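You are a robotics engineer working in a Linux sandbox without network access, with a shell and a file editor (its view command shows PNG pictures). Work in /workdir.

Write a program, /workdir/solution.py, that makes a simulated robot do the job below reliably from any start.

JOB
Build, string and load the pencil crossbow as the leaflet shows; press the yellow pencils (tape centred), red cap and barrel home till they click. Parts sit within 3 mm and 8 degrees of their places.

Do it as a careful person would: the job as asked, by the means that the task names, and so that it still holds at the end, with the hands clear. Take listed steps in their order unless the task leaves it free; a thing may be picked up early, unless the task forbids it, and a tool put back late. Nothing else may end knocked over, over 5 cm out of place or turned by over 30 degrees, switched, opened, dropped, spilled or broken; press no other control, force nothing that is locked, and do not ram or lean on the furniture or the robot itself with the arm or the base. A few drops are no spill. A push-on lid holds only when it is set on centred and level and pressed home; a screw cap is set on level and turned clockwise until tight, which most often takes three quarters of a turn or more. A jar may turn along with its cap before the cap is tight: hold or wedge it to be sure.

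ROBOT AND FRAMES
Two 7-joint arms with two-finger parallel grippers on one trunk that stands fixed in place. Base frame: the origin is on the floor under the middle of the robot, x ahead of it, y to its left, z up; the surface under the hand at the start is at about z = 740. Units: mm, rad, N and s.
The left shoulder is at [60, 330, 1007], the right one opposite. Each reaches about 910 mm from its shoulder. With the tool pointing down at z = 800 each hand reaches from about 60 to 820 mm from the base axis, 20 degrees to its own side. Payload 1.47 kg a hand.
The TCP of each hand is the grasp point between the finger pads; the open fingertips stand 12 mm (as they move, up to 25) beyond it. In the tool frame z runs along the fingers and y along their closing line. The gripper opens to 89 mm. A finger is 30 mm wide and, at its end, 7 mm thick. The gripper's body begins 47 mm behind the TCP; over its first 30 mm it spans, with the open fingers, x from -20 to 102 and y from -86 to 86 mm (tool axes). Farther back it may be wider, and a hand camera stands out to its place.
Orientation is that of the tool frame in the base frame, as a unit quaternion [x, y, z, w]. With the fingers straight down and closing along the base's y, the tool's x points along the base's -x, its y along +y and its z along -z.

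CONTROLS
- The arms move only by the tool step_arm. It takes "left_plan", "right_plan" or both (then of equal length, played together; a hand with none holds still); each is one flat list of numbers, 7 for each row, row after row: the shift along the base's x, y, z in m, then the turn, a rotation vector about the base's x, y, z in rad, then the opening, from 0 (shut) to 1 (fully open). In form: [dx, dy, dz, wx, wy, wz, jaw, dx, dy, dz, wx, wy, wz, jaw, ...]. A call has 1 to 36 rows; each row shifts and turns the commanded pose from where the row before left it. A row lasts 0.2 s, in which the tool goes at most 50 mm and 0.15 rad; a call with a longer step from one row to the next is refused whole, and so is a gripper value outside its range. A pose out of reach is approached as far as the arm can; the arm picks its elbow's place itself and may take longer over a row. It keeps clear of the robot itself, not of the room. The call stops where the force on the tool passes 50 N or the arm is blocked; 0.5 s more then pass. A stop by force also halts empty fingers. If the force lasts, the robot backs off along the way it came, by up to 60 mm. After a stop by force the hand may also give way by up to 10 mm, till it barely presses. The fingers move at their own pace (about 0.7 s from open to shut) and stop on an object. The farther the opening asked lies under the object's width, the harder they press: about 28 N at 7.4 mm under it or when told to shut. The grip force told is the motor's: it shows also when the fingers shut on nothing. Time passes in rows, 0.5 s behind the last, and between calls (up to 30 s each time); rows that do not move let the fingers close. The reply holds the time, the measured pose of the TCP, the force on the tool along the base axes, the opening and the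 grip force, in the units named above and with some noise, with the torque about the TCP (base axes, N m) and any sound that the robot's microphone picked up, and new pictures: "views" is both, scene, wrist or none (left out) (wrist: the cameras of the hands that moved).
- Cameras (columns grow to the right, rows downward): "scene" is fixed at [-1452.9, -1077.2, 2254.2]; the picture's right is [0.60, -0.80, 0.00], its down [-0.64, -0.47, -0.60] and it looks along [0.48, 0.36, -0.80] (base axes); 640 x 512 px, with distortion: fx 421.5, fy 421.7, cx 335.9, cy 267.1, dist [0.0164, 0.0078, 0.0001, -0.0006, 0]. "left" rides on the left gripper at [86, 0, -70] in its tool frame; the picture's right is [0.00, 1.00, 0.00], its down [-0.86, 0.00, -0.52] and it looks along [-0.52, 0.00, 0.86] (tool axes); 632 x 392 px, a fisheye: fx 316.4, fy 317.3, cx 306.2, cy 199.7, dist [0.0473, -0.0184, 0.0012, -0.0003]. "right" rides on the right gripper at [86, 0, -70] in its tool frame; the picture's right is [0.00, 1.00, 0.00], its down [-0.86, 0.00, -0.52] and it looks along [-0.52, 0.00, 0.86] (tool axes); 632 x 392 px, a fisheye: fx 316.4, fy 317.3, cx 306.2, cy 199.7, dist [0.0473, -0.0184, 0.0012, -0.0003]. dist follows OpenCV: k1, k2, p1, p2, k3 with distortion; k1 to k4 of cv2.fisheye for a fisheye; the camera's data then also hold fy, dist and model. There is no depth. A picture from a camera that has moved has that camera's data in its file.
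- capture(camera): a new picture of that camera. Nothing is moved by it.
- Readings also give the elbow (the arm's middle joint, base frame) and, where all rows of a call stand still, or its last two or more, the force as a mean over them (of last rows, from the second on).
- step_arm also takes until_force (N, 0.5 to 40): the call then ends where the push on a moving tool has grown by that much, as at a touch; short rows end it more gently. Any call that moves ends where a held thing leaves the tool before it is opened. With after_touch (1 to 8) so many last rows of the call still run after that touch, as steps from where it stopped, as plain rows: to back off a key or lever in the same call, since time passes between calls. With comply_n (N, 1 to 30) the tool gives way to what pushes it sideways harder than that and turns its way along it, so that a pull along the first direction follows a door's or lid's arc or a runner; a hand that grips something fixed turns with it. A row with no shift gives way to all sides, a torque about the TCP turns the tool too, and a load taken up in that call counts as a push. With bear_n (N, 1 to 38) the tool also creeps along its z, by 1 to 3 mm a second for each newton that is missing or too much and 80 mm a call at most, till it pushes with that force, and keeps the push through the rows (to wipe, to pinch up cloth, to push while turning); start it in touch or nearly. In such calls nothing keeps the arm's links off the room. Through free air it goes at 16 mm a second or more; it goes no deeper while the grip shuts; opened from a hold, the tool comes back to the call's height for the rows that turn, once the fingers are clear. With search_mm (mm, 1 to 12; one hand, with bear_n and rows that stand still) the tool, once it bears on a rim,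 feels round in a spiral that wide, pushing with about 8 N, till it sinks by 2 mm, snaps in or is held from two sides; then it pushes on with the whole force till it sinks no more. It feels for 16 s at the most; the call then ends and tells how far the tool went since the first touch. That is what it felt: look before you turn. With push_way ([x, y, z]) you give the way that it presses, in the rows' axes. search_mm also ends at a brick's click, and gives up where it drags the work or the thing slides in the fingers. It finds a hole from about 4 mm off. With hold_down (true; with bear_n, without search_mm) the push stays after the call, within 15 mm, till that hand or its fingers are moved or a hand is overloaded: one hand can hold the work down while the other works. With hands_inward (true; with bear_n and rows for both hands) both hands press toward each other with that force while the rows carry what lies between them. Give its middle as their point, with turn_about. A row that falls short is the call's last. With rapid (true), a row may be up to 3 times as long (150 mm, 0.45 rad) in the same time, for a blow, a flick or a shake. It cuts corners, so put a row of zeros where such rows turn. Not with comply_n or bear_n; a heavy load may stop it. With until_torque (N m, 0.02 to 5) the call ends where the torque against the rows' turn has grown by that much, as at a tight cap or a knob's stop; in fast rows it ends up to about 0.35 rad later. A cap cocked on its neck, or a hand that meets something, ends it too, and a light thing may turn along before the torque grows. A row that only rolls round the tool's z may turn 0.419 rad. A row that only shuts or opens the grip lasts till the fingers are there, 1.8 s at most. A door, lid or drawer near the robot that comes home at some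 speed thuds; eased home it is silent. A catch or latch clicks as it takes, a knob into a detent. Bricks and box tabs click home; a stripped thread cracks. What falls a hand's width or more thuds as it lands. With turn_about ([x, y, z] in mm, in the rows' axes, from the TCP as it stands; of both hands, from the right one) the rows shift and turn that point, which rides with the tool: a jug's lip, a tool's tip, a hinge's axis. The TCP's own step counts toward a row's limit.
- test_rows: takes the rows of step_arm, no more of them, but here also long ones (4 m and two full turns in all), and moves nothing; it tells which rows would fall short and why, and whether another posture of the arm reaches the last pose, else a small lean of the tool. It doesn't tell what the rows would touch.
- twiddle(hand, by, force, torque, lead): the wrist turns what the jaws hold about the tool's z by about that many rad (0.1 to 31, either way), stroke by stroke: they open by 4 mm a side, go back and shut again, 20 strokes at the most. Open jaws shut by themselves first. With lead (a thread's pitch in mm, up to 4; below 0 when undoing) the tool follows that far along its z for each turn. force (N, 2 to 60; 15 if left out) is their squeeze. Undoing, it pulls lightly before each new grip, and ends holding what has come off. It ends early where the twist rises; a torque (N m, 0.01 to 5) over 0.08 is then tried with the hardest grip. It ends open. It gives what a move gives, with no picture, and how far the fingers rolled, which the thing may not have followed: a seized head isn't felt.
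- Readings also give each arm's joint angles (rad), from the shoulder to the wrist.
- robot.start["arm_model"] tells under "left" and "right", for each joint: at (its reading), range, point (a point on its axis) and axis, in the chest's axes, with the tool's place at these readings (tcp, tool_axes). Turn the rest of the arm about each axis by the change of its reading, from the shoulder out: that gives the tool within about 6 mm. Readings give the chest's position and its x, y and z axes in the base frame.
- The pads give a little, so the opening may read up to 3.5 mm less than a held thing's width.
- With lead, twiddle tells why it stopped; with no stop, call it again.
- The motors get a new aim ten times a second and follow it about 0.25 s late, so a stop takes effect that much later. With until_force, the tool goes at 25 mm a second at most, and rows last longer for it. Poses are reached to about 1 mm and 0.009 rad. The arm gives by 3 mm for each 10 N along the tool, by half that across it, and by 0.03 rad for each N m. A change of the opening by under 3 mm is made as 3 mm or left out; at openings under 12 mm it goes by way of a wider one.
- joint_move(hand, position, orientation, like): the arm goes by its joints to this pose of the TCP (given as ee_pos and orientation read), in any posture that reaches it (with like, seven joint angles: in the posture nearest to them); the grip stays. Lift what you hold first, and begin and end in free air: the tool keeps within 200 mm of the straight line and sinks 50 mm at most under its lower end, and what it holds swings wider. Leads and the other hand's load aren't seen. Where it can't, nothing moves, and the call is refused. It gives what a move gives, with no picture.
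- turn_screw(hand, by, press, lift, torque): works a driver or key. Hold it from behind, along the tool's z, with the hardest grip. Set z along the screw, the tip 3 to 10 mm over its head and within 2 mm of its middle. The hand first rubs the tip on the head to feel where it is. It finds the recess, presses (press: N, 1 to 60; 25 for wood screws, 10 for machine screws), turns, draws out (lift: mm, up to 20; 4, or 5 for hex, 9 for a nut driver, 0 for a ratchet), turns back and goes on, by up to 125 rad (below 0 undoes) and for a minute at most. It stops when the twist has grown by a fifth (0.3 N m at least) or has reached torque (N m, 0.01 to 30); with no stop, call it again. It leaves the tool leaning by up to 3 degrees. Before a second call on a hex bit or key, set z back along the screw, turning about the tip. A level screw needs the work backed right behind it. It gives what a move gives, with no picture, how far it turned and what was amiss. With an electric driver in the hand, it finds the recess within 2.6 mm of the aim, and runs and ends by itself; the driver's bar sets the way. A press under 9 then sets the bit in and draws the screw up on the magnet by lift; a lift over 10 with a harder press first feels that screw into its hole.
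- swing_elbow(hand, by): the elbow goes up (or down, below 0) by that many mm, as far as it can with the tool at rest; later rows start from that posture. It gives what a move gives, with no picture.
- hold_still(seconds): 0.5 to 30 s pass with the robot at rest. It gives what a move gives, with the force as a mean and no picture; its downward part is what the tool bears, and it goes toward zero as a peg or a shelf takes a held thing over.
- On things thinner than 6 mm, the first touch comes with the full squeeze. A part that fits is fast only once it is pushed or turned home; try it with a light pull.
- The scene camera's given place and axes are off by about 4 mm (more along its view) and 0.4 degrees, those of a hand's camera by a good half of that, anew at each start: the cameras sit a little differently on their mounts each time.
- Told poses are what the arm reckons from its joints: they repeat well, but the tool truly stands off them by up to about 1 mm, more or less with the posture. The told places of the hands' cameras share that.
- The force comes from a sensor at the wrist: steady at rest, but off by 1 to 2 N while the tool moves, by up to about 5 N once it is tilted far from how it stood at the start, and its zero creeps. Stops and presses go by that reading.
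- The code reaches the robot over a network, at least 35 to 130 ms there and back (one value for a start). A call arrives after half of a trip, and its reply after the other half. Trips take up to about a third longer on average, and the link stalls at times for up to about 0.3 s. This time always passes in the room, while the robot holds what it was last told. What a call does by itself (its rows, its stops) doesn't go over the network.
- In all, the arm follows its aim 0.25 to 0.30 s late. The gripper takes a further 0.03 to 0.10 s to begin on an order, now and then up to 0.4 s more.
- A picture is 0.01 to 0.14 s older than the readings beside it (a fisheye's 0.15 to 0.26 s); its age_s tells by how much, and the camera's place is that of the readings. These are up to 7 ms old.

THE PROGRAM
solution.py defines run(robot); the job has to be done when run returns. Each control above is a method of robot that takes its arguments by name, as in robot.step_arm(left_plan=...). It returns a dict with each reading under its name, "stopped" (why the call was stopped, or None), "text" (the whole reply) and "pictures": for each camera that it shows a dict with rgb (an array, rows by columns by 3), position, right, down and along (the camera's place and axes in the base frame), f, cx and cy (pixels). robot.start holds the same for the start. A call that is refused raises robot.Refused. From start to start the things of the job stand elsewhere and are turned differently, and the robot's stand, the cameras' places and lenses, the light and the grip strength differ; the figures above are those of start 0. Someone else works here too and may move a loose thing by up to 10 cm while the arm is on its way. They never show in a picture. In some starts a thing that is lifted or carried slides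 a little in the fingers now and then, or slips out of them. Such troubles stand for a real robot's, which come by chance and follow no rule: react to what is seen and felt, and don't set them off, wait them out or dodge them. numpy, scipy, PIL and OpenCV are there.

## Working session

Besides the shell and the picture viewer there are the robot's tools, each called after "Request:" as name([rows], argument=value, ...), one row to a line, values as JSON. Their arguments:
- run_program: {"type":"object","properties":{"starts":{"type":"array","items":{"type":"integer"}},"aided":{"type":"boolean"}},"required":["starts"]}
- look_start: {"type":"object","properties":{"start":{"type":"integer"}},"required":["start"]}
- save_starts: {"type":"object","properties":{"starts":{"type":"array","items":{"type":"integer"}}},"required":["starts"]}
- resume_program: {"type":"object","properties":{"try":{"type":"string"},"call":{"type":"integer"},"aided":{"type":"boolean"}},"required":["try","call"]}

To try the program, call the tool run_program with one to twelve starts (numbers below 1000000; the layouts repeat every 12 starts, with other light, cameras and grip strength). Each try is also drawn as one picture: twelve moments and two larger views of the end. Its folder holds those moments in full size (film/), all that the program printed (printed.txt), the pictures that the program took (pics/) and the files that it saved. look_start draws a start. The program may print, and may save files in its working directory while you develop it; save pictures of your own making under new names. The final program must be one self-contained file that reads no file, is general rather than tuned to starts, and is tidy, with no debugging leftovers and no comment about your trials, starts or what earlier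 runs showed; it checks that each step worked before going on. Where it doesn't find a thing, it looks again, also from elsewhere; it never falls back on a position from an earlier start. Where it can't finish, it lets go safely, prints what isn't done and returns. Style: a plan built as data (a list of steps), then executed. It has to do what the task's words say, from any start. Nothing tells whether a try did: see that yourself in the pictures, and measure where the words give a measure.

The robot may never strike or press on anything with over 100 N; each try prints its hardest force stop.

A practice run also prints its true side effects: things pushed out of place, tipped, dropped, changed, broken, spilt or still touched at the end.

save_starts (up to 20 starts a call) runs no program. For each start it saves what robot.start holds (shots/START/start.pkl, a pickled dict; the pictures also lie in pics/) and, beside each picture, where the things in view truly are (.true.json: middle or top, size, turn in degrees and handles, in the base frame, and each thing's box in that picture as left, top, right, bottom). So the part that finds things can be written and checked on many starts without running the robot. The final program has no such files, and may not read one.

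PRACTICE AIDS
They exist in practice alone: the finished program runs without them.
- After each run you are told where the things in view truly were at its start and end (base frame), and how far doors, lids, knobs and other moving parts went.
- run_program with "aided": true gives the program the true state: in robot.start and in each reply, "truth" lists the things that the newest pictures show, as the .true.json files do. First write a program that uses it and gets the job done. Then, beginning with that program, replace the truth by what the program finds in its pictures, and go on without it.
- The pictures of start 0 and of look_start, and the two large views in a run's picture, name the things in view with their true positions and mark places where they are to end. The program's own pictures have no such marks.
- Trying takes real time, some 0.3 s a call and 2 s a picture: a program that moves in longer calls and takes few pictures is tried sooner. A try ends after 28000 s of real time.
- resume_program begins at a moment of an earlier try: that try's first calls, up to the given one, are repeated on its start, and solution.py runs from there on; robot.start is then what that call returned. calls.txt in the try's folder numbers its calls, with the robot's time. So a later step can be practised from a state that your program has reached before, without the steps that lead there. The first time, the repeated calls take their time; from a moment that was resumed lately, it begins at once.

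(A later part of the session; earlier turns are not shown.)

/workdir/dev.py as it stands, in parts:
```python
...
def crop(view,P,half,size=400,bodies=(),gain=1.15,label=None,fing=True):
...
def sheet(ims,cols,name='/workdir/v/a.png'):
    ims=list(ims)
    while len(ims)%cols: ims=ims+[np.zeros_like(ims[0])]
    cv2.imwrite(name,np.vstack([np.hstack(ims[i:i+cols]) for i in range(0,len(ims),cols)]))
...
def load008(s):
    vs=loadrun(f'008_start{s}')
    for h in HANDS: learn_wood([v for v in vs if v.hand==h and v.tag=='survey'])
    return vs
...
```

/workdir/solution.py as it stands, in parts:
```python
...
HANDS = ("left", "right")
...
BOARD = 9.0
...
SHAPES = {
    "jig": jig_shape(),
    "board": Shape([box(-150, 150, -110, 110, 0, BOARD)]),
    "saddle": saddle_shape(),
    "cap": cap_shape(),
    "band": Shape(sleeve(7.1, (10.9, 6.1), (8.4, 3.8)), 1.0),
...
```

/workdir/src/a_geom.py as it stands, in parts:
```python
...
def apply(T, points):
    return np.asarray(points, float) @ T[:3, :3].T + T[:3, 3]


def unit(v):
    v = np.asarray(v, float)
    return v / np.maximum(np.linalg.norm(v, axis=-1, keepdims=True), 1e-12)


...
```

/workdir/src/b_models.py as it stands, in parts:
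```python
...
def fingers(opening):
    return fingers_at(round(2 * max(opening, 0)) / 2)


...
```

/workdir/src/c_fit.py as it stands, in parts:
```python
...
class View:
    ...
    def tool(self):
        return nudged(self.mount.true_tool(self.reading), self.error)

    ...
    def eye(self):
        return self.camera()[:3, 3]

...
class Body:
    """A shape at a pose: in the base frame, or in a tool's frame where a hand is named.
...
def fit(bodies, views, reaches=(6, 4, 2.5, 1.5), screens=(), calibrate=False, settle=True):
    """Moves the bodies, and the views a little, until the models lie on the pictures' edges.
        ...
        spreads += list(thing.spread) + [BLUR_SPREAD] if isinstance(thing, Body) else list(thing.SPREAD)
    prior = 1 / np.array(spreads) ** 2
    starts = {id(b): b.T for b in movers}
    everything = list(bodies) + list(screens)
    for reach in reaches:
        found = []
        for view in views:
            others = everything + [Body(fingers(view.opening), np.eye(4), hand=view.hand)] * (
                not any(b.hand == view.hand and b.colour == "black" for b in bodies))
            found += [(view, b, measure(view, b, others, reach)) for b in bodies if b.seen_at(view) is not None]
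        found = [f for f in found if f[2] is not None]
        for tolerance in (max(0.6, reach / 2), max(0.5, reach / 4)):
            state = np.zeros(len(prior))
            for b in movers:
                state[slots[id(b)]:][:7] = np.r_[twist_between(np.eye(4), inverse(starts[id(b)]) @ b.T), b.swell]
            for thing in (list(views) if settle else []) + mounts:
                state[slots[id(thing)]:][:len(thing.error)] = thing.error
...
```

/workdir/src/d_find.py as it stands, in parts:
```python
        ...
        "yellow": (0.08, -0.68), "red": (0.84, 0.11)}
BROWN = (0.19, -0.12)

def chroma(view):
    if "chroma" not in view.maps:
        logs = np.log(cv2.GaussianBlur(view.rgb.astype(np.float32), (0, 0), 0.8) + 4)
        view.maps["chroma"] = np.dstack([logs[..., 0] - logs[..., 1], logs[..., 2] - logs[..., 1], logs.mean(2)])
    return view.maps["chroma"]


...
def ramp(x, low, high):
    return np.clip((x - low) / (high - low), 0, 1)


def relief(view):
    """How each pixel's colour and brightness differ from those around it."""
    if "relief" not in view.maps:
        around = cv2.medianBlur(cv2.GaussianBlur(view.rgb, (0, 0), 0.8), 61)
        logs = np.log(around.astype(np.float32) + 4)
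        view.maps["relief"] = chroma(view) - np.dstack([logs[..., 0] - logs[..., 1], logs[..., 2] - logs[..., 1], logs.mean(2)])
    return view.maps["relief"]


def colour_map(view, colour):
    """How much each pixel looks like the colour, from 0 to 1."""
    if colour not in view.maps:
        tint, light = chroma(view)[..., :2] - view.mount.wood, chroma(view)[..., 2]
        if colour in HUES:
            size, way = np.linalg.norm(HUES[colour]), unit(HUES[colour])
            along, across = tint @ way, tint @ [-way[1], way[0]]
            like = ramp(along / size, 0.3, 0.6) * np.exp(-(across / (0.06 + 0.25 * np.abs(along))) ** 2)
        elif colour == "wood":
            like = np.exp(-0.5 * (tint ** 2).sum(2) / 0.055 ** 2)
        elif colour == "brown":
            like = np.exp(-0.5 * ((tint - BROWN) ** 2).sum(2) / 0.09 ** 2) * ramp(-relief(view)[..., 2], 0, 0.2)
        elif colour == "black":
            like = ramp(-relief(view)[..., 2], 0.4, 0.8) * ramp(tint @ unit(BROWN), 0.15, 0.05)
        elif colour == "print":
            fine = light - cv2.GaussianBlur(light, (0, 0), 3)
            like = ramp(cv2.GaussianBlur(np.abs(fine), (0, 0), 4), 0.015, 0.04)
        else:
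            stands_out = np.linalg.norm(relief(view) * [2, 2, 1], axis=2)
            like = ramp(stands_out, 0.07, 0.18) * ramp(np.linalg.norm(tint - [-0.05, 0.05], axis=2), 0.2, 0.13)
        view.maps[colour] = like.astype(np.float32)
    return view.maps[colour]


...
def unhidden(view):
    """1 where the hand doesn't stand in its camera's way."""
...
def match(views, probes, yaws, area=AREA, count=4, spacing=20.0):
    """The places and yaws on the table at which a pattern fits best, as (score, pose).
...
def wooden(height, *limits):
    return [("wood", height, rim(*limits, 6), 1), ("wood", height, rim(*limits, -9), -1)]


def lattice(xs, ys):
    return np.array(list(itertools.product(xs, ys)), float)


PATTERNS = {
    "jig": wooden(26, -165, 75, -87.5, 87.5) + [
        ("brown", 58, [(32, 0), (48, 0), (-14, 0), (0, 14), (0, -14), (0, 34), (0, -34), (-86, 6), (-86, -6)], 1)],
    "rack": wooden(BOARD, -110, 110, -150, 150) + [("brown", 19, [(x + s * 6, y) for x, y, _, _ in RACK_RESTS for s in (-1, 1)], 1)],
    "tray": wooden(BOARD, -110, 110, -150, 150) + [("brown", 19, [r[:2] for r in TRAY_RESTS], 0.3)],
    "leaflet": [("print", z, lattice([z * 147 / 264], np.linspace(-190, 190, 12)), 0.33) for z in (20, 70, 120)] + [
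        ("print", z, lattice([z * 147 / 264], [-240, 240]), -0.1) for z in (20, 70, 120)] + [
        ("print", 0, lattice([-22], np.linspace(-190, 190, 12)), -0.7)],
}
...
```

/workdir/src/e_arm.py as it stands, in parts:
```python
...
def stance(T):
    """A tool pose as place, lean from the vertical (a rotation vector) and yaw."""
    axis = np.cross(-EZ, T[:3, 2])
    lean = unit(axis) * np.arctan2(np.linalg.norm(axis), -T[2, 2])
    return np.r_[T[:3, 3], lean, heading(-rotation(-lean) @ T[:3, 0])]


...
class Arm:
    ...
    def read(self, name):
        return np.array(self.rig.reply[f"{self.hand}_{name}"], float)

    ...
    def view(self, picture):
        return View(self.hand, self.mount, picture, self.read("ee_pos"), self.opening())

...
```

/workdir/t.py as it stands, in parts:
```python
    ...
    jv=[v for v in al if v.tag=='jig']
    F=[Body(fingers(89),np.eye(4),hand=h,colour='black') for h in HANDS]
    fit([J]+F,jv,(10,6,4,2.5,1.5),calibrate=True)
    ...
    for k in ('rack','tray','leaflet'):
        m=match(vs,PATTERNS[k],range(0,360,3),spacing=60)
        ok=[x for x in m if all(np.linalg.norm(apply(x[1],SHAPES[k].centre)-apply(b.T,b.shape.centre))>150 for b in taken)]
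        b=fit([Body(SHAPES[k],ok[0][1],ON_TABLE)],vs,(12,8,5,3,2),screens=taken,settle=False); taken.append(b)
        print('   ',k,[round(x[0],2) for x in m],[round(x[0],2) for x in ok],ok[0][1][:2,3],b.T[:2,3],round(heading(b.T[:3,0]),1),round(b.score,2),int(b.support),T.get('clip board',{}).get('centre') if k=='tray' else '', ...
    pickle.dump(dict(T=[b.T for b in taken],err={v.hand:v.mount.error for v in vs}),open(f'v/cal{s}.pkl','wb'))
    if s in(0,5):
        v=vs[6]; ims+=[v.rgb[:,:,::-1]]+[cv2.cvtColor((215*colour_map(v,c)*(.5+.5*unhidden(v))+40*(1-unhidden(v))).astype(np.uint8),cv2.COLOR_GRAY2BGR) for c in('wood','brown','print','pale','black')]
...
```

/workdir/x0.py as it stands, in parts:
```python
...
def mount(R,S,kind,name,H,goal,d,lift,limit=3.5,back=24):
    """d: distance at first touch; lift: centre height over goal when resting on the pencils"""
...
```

View /workdir/v/a.png

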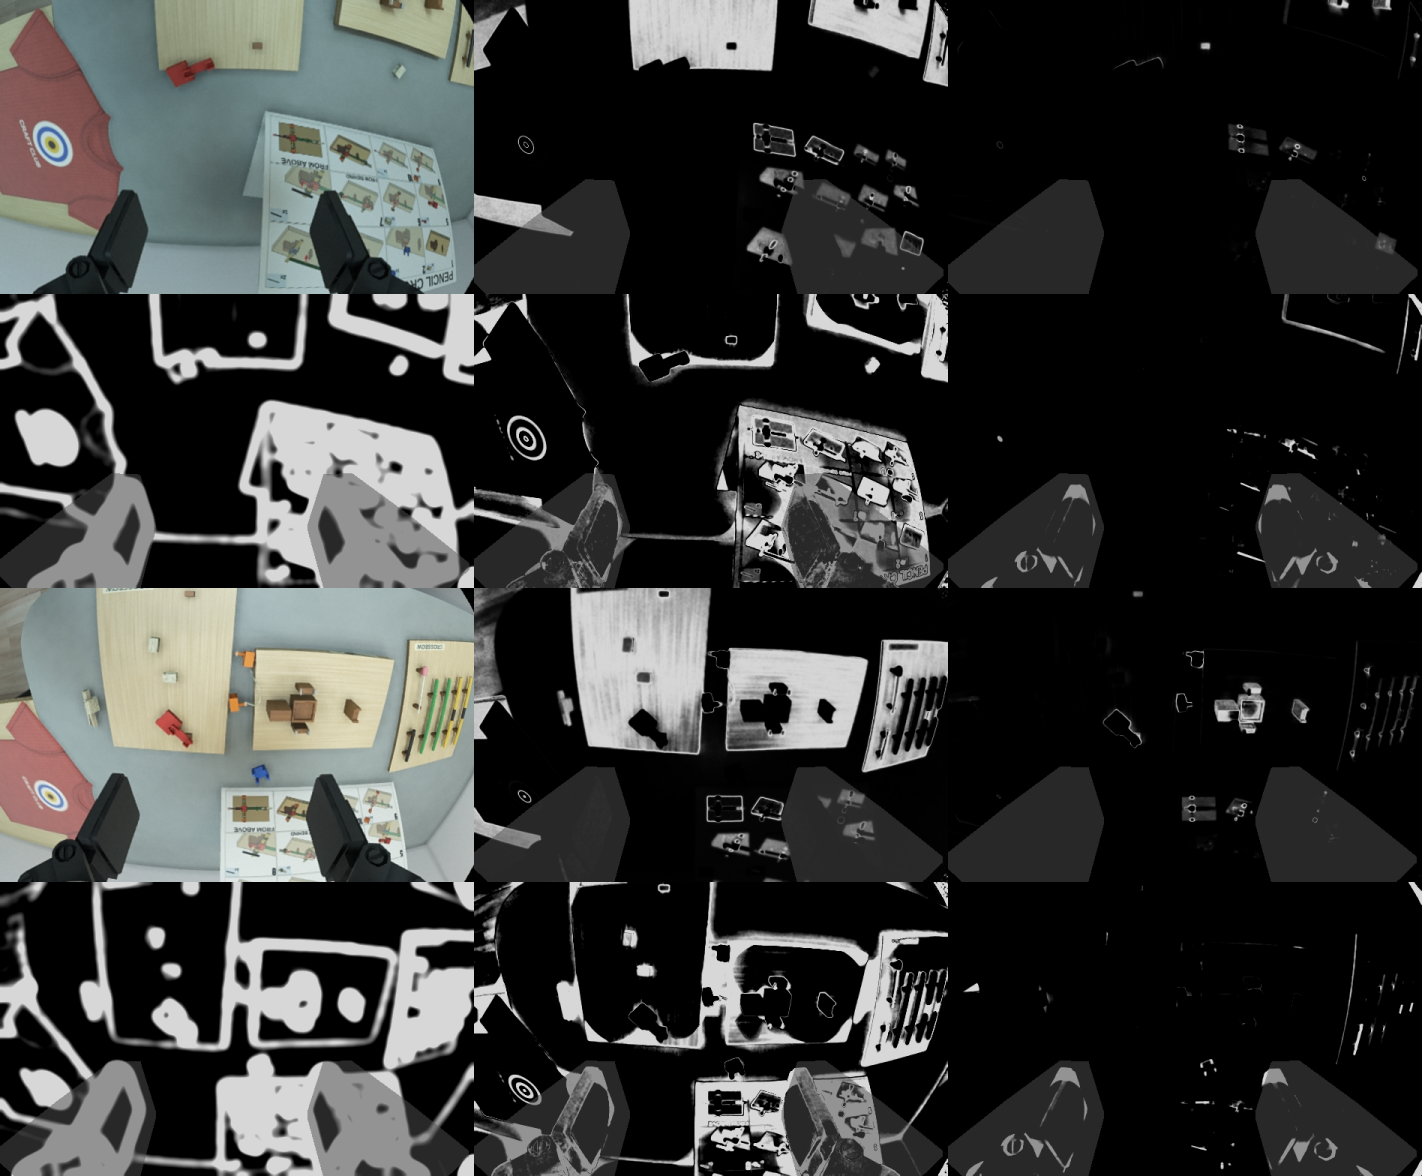

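```bash
cd /workdir && python - <<'E'
s=open('src/d_find.py').read()
a=s.index('def relief(view):'); b=s.index('def colour_map')
s=s[:a]+'''def relief(view):
    """How much brighter each pixel is than those around it, with boards and table brought to one level."""
    if "relief" not in view.maps:
        blueness = np.clip((chroma(view)[..., :2] - view.mount.wood) @ unit(GREY) / np.linalg.norm(GREY), 0, 1.3)
        level = chroma(view)[..., 2] + 0.24 * cv2.GaussianBlur(blueness, (0, 0), 1.0)
        around = cv2.medianBlur(np.clip(80 * (level - 2.8), 0, 255).astype(np.uint8), 81) / 80 + 2.806
        view.maps["relief"] = level - around
    return view.maps["relief"]


'''+s[b:]
s=s.replace("BROWN = (0.19, -0.12)","BROWN, GREY = (0.19, -0.12), (-0.11, 0.14)")
s=s.replace("relief(view)[..., 2]","relief(view)")
s=s.replace('''            stands_out = np.linalg.norm(relief(view) * [2, 2, 1], axis=2)
            like = ramp(stands_out, 0.07, 0.18) * ramp(np.linalg.norm(tint - [-0.05, 0.05], axis=2), 0.2, 0.13)
''','''            stands_out = np.maximum(ramp(relief(view), 0.05, 0.15), 0.6 * ramp(-relief(view), 0.12, 0.3))
            like = stands_out * ramp(np.linalg.norm(tint - [-0.06, 0.06], axis=2), 0.14, 0.08)
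''')
s=s.replace('''"rack": wooden(BOARD, -110, 110, -150, 150) + [("brown", 19, [(x + s * 6, y) for x, y, _, _ in RACK_RESTS for s in (-1, 1)], 1)],''',
'''"rack": wooden(BOARD, -110, 110, -150, 150) + [
        ("brown", 19, [(x + s * 6, y) for x, y, _, _ in RACK_RESTS for s in (-1, 1)], 1),
        ("green", 25, lattice([0, 40], [-60, 10, 80]), 0.4), ("yellow", 25, lattice([-80, -40], [-60, -15, 35, 80]), 0.4)],''')
s=s.replace("for z in (20, 70, 120)] + [\n        (\"print\", z, lattice([z * 147 / 264], [-240, 240]), -0.1) for z in (20, 70, 120)]","for z in (0, 50, 110)] + [\n        (\"print\", z, lattice([z * 147 / 264], [-235, 235]), -0.1) for z in (0, 50, 110)]")
s=s.replace("lattice([-22], np.linspace(-190, 190, 12))","lattice([-16, -24], np.linspace(-190, 190, 12))")
open('src/d_find.py','w').write(s)
s=open('src/c_fit.py').read()
s=s.replace('''not any(b.hand == view.hand and b.colour == "black" for b in bodies))''','''not any(b.hand == view.hand and b.shape is fingers(view.opening) for b in bodies))''')
open('src/c_fit.py','w').write(s)
s=open('t.py').read()
s=s.replace("Body(fingers(89),np.eye(4),hand=h,colour='black') for h in HANDS","Body(fingers([v for v in jv if v.hand==h][0].opening),np.eye(4),hand=h) for h in HANDS")
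s=s.replace("m=match(vs,PATTERNS[k],range(0,360,3),spacing=60)","m=match(vs,PATTERNS[k],range(0,360,3) if k!='leaflet' else range(-45,46,2),spacing=60)")
s=s.replace("(12,8,5,3,2),screens","(6,4,3,2),screens")
s=s[:s.index("    if s in(0,5)")]+'''    if s in(0,2,5,7,10,11):
        v=vs[6 if s==5 else 5]; ims+=[v.rgb[:,:,::-1]]+[cv2.cvtColor((215*colour_map(v,c)*(.5+.5*unhidden(v))+40*(1-unhidden(v))).astype(np.uint8),cv2.COLOR_GRAY2BGR) for c in('pale',)]
sheet([cv2.resize(i,None,fx=.7,fy=.7,interpolation=cv2.INTER_AREA) for i in ims],4)
'''
open('t.py','w').write(s)
E
python t.py | grep -v tray
```

```text
0 jig [1.55, 1.11, 0.58, 0.56] 0.8 [np.float64(0.53), np.float64(0.42)] [391.53 183.93] [391.0, 184.0, 774.0] 1.0
    rack [1.72, 0.82, 0.81, 0.77] [1.72, 0.82, 0.81, 0.77] [375. 457.] [374.56 456.87] -88.3 0.54 2664  1.7
    leaflet [0.92, 0.77, 0.72, 0.61] [0.92, 0.77, 0.72, 0.61] [654. 175.] [661.16 173.86] -9.7 0.32 775  2.5
1 jig [1.52, 1.05, 0.53, 0.5] 0.72 [np.float64(0.66), np.float64(0.31)] [516.24  84.13] [515.0, 84.0, 774.0] 1.0
    rack [1.67, 0.85, 0.75, 0.69] [1.67, 0.85, 0.75, 0.69] [510. 370.] [508.09 367.65] -74.4 0.5 5094  1.8
    leaflet [0.93, 0.73, 0.69, 0.57] [0.93, 0.73, 0.69, 0.57] [714.  73.] [721.9   71.79] 2.3 0.35 646  2.6
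2 jig [1.44, 1.08, 0.57, 0.53] 0.59 [np.float64(0.64), np.float64(0.26)] [468.7   40.89] [472.0, 41.0, 774.0] 1.0
    rack [1.74, 0.9, 0.78, 0.73] [1.74, 0.9, 0.78, 0.73] [474. 307.] [473.12 307.89] -82.8 0.39 4565  1.8
    leaflet [0.93, 0.77, 0.73, 0.6] [0.93, 0.77, 0.73, 0.6] [684.  58.] [688.27  55.38] -5.3 0.4 682  2.6
3 jig [1.66, 1.14, 0.58, 0.55] 0.81 [np.float64(0.37), np.float64(0.66)] [530.59 129.58] [531.0, 130.0, 774.0] 1.0
    rack [1.73, 0.82, 0.79, 0.73] [1.73, 0.82, 0.79, 0.73] [480. 421.] [482.13 420.61] -87.9 0.56 4110  1.8
    leaflet [0.91, 0.74, 0.7, 0.58] [0.91, 0.74, 0.7, 0.58] [729. 136.] [735.01 136.89] 1.9 0.27 659  2.6
4 jig [1.37, 1.01, 0.58, 0.57] 0.63 [np.float64(0.35), np.float64(0.31)] [444.81 133.86] [445.0, 134.0, 774.0] 1.0
    rack [1.66, 0.86, 0.76, 0.73] [1.66, 0.86, 0.76, 0.73] [426. 394.] [426.52 394.93] -87.6 0.51 3763  1.7
    leaflet [0.91, 0.76, 0.71, 0.59] [0.91, 0.76, 0.71, 0.59] [705. 154.] [711.79 153.85] 1.7 0.3 737  2.5
5 jig [1.59, 1.11, 0.61, 0.51] 0.65 [np.float64(0.34), np.float64(0.16)] [622.16  61.68] [622.0, 65.0, 774.0] 1.0
    rack [1.65, 0.85, 0.73, 0.72] [1.65, 0.85, 0.73, 0.72] [624. 355.] [625.33 354.75] -80.3 0.42 5924  1.8
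    leaflet [0.69, 0.55, 0.52, 0.49] [0.69, 0.55, 0.52, 0.49] [819. 103.] [829.54 101.41] -0.8 0.42 551  2.5
6 jig [1.46, 1.1, 0.55, 0.54] 0.82 [np.float64(0.39), np.float64(0.65)] [483.43  92.62] [482.0, 93.0, 774.0] 0.9
    rack [1.79, 0.85, 0.81, 0.81] [1.79, 0.85, 0.81, 0.81] [477. 364.] [477.2  364.53] -82.8 0.52 4588  1.7
    leaflet [0.91, 0.76, 0.71, 0.6] [0.91, 0.76, 0.71, 0.6] [699.  94.] [704.61  94.25] -4.3 0.34 656  2.4
7 jig [1.29, 0.93, 0.52, 0.5] 0.53 [np.float64(0.41), np.float64(0.28)] [442.49 186.3 ] [444.0, 185.0, 774.0] 0.9
    rack [1.71, 0.85, 0.8, 0.72] [1.71, 0.85, 0.8, 0.72] [438. 475.] [438.37 475.87] -96.6 0.54 3479  1.7
    leaflet [0.9, 0.78, 0.68, 0.6] [0.9, 0.78, 0.68, 0.6] [705. 196.] [709.79 194.26] -4.4 0.3 728  2.4
8 jig [1.71, 1.19, 0.56, 0.55] 0.78 [np.float64(0.22), np.float64(0.48)] [394.77  36.19] [394.0, 36.0, 774.0] 1.0
    rack [1.83, 0.9, 0.82, 0.82] [1.83, 0.9, 0.82, 0.82] [384. 325.] [383.2  325.44] -85.0 0.51 3558  1.7
    leaflet [0.91, 0.76, 0.72, 0.62] [0.91, 0.76, 0.72, 0.62] [624.  58.] [626.51  55.82] -3.0 0.26 724  2.5
9 jig [1.47, 1.1, 0.57, 0.56] 0.78 [np.float64(0.42), np.float64(0.19)] [480.28 129.54] [481.0, 129.0, 774.0] 1.0
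    rack [1.79, 0.9, 0.84, 0.81] [1.79, 0.9, 0.84, 0.81] [459. 424.] [458.23 425.06] -81.8 0.52 3941  1.8
    leaflet [0.9, 0.74, 0.68, 0.61] [0.9, 0.74, 0.68, 0.61] [705. 115.] [703.09 118.41] 5.2 0.44 652  2.6
10 jig [1.39, 1.03, 0.59, 0.49] 0.79 [np.float64(0.21), np.float64(0.65)] [476.82 134.04] [476.0, 135.0, 774.0] 1.0
    rack [1.7, 0.76, 0.75, 0.67] [1.7, 0.76, 0.75, 0.67] [471. 427.] [469.14 425.7 ] -77.8 0.49 4088  1.7
    leaflet [0.89, 0.77, 0.65, 0.58] [0.89, 0.77, 0.65, 0.58] [672. 124.] [676.01 123.64] 2.2 0.38 744  2.5
11 jig [1.54, 1.1, 0.61, 0.54] 0.64 [np.float64(0.62), np.float64(0.19)] [416.57  70.16] [415.0, 72.0, 774.0] 0.9
    rack [1.8, 0.76, 0.75, 0.74] [1.8, 0.76, 0.75, 0.74] [399. 352.] [399.14 351.27] -75.8 0.53 3810  1.6
    leaflet [0.92, 0.73, 0.72, 0.64] [0.92, 0.73, 0.72, 0.64] [651.  67.] [655.05  66.37] -10.1 0.28 744  2.4
```

View /workdir/v/a.png

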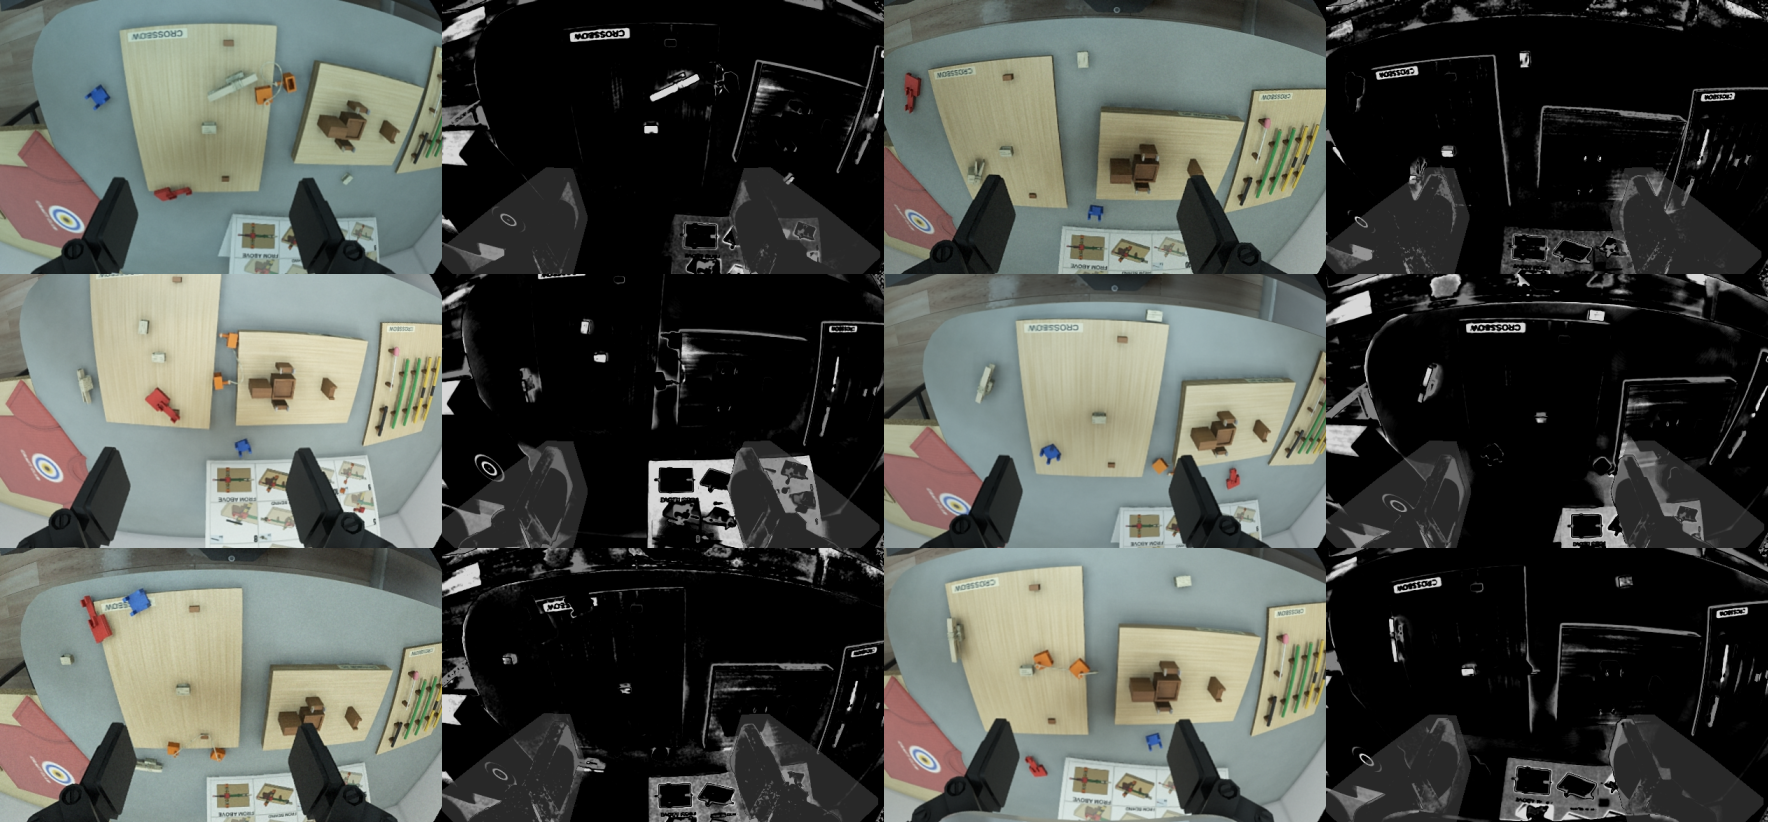

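```bash
cd /workdir && cat > t2.py <<'E'
from dev import *
ims=[]
for s in (7,5,2):
    al=load008(s); vs=[v for v in al if v.tag=='survey']
    m=match(vs,PATTERNS['jig'],range(0,360,3),spacing=60); J=Body(SHAPES['jig'],m[0][1],ON_TABLE)
    fit([J],vs,(12,8,5,3),settle=False)
    jv=[v for v in al if v.tag=='jig']
    F=[Body(fingers([v for v in jv if v.hand==h][0].opening),np.eye(4),hand=h) for h in HANDS]
    fit([J]+F,jv,(10,6,4,2.5,1.5),calibrate=True)
    for h in HANDS: e=[v for v in jv if v.hand==h][0].mount.error; print(s,h,e[:3],np.degrees(e[3:6]),e[6]*100,e[7:])
    for v in jv:
        b=fit([Body(SHAPES['jig'],J.T)],[v],(1.5,),settle=False); print('   ',v.hand,round(b.score,2),v.error[:3],v.opening,stance(v.tool()))
    ims+=[crop(v,apply(J.T,[-20,0,40]),130,420,[J]+F) for v in jv[::2]]
sheet(ims,4)
E
python t2.py
```

```text
7 left [ 0.25  0.77 -0.2 ] [0.09 0.18 0.16] 0.031674762747568135 [ 2.21 -2.34 -0.31  0.74 -0.01]
7 right [-0.82 -1.83  0.22] [-0.24  0.44 -0.26] -0.8335203040542216 [-3.12  1.5   0.31 -0.74  0.99]
    right 0.31 [0.49 0.55 1.29] 88.8 [456.89 163.61 915.18   0.01  -0.     0.    51.1 ]
    right 0.28 [-0.02 -1.03  0.28] 88.8 [432.19 131.03 878.47   0.34  -0.27   0.    51.14]
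    right 0.13 [-0.04  0.52 -0.51] 88.8 [463.06  99.78 847.38   0.    -0.     0.     1.07]
    right 0.22 [-0.32 -0.3  -0.72] 88.8 [477.49 173.96 843.88   0.     0.    -0.   -48.63]
    left 0.76 [-0.18 -0.39  0.18] 88.8 [462.11 143.55 914.06   0.    -0.     0.   -24.87]
    left 0.78 [-0.21 -0.32  0.39] 88.8 [425.28 159.82 878.18  -0.18  -0.39   0.   -25.14]
    left 0.84 [ 0.24 -0.24 -0.26] 88.8 [475.43 117.8  850.83  -0.02  -0.05   0.    18.21]
    left 0.83 [ 0.05  1.21 -0.31] 88.8 [410.94 162.85 842.87  -0.    -0.     0.    75.11]
5 left [-1.93  0.39 -0.41] [-0.12  0.13  0.49] -0.6298135282641264 [-0.29 -2.68 -0.5  -1.64  1.77]
5 right [ 0.91  0.14 -0.38] [-0.09 -0.22  0.47] 0.10227795551241883 [-1.8   0.73  0.5   1.64  1.27]
    right 0.79 [-1.43  1.18 -0.05] 88.8 [628.97   6.01 926.83   0.    -0.     0.    29.35]
    right 0.78 [-1.71  1.37  0.28] 88.8 [601.49  21.3  878.65   0.23  -0.36   0.    32.77]
    right 0.82 [ 2.17 -0.01 -0.22] 88.8 [624.27 -20.98 847.65  -0.    -0.01   0.   -17.18]
    right 0.39 [ 1.15 -1.97  0.42] 88.8 [641.96   9.26 846.59  -0.    -0.     0.   -41.63]
    left 0.55 [0.05 0.19 0.07] 88.8 [637.94  21.06 915.84  -0.    -0.     0.   -28.39]
    left 0.32 [-0.34  0.45 -1.02] 88.8 [600.86  39.11 878.55  -0.2   -0.38   0.   -27.99]
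    left 0.77 [-0.25 -0.86  0.6 ] 88.8 [655.75 -14.39 850.27  -0.    -0.     0.    21.69]
    left 0.81 [ 0.37 -0.34  0.95] 88.8 [585.87  43.52 846.72   0.     0.    -0.    72.12]
2 left [-0.73  0.66  0.61] [-0.01 -0.03 -0.28] -0.6319032607517604 [ 1.34 -2.3  -1.26  0.11  0.4 ]
2 right [-0.81 -0.77  1.72] [ 0.09 -0.21  0.19] -0.052972887565186595 [-1.31 -1.57  1.26 -0.11 -1.46]
    right 0.48 [-0.75  0.81  0.29] 88.8 [484.51  17.8  911.13   0.    -0.     0.    39.66]
    right 0.36 [-0.77 -0.37  1.1 ] 88.8 [453.88 -10.67 876.74   0.28  -0.33   0.    39.92]
    right 0.83 [ 0.95  0.67 -1.27] 88.8 [477.71 -46.64 844.37  -0.     0.01   0.   -10.97]
    right 0.77 [ 1.   -1.15 -0.61] 88.8 [507.76  21.24 841.53  -0.     0.     0.   -60.34]
    left 0.76 [-1.12  0.25  0.21] 88.8 [481.42  -2.54 914.21   0.     0.01  -0.   -38.18]
    left 0.78 [-0.8   0.7   0.17] 88.8 [449.54  21.21 878.47  -0.27  -0.34   0.   -38.02]
    left 0.42 [ 0.49 -0.7  -0.26] 88.8 [495.33 -41.79 847.75  -0.    -0.     0.    11.78]
    left 0.4 [ 1.   -0.22  0.02] 88.8 [436.84  26.79 844.92   0.    -0.     0.    61.7 ]
```

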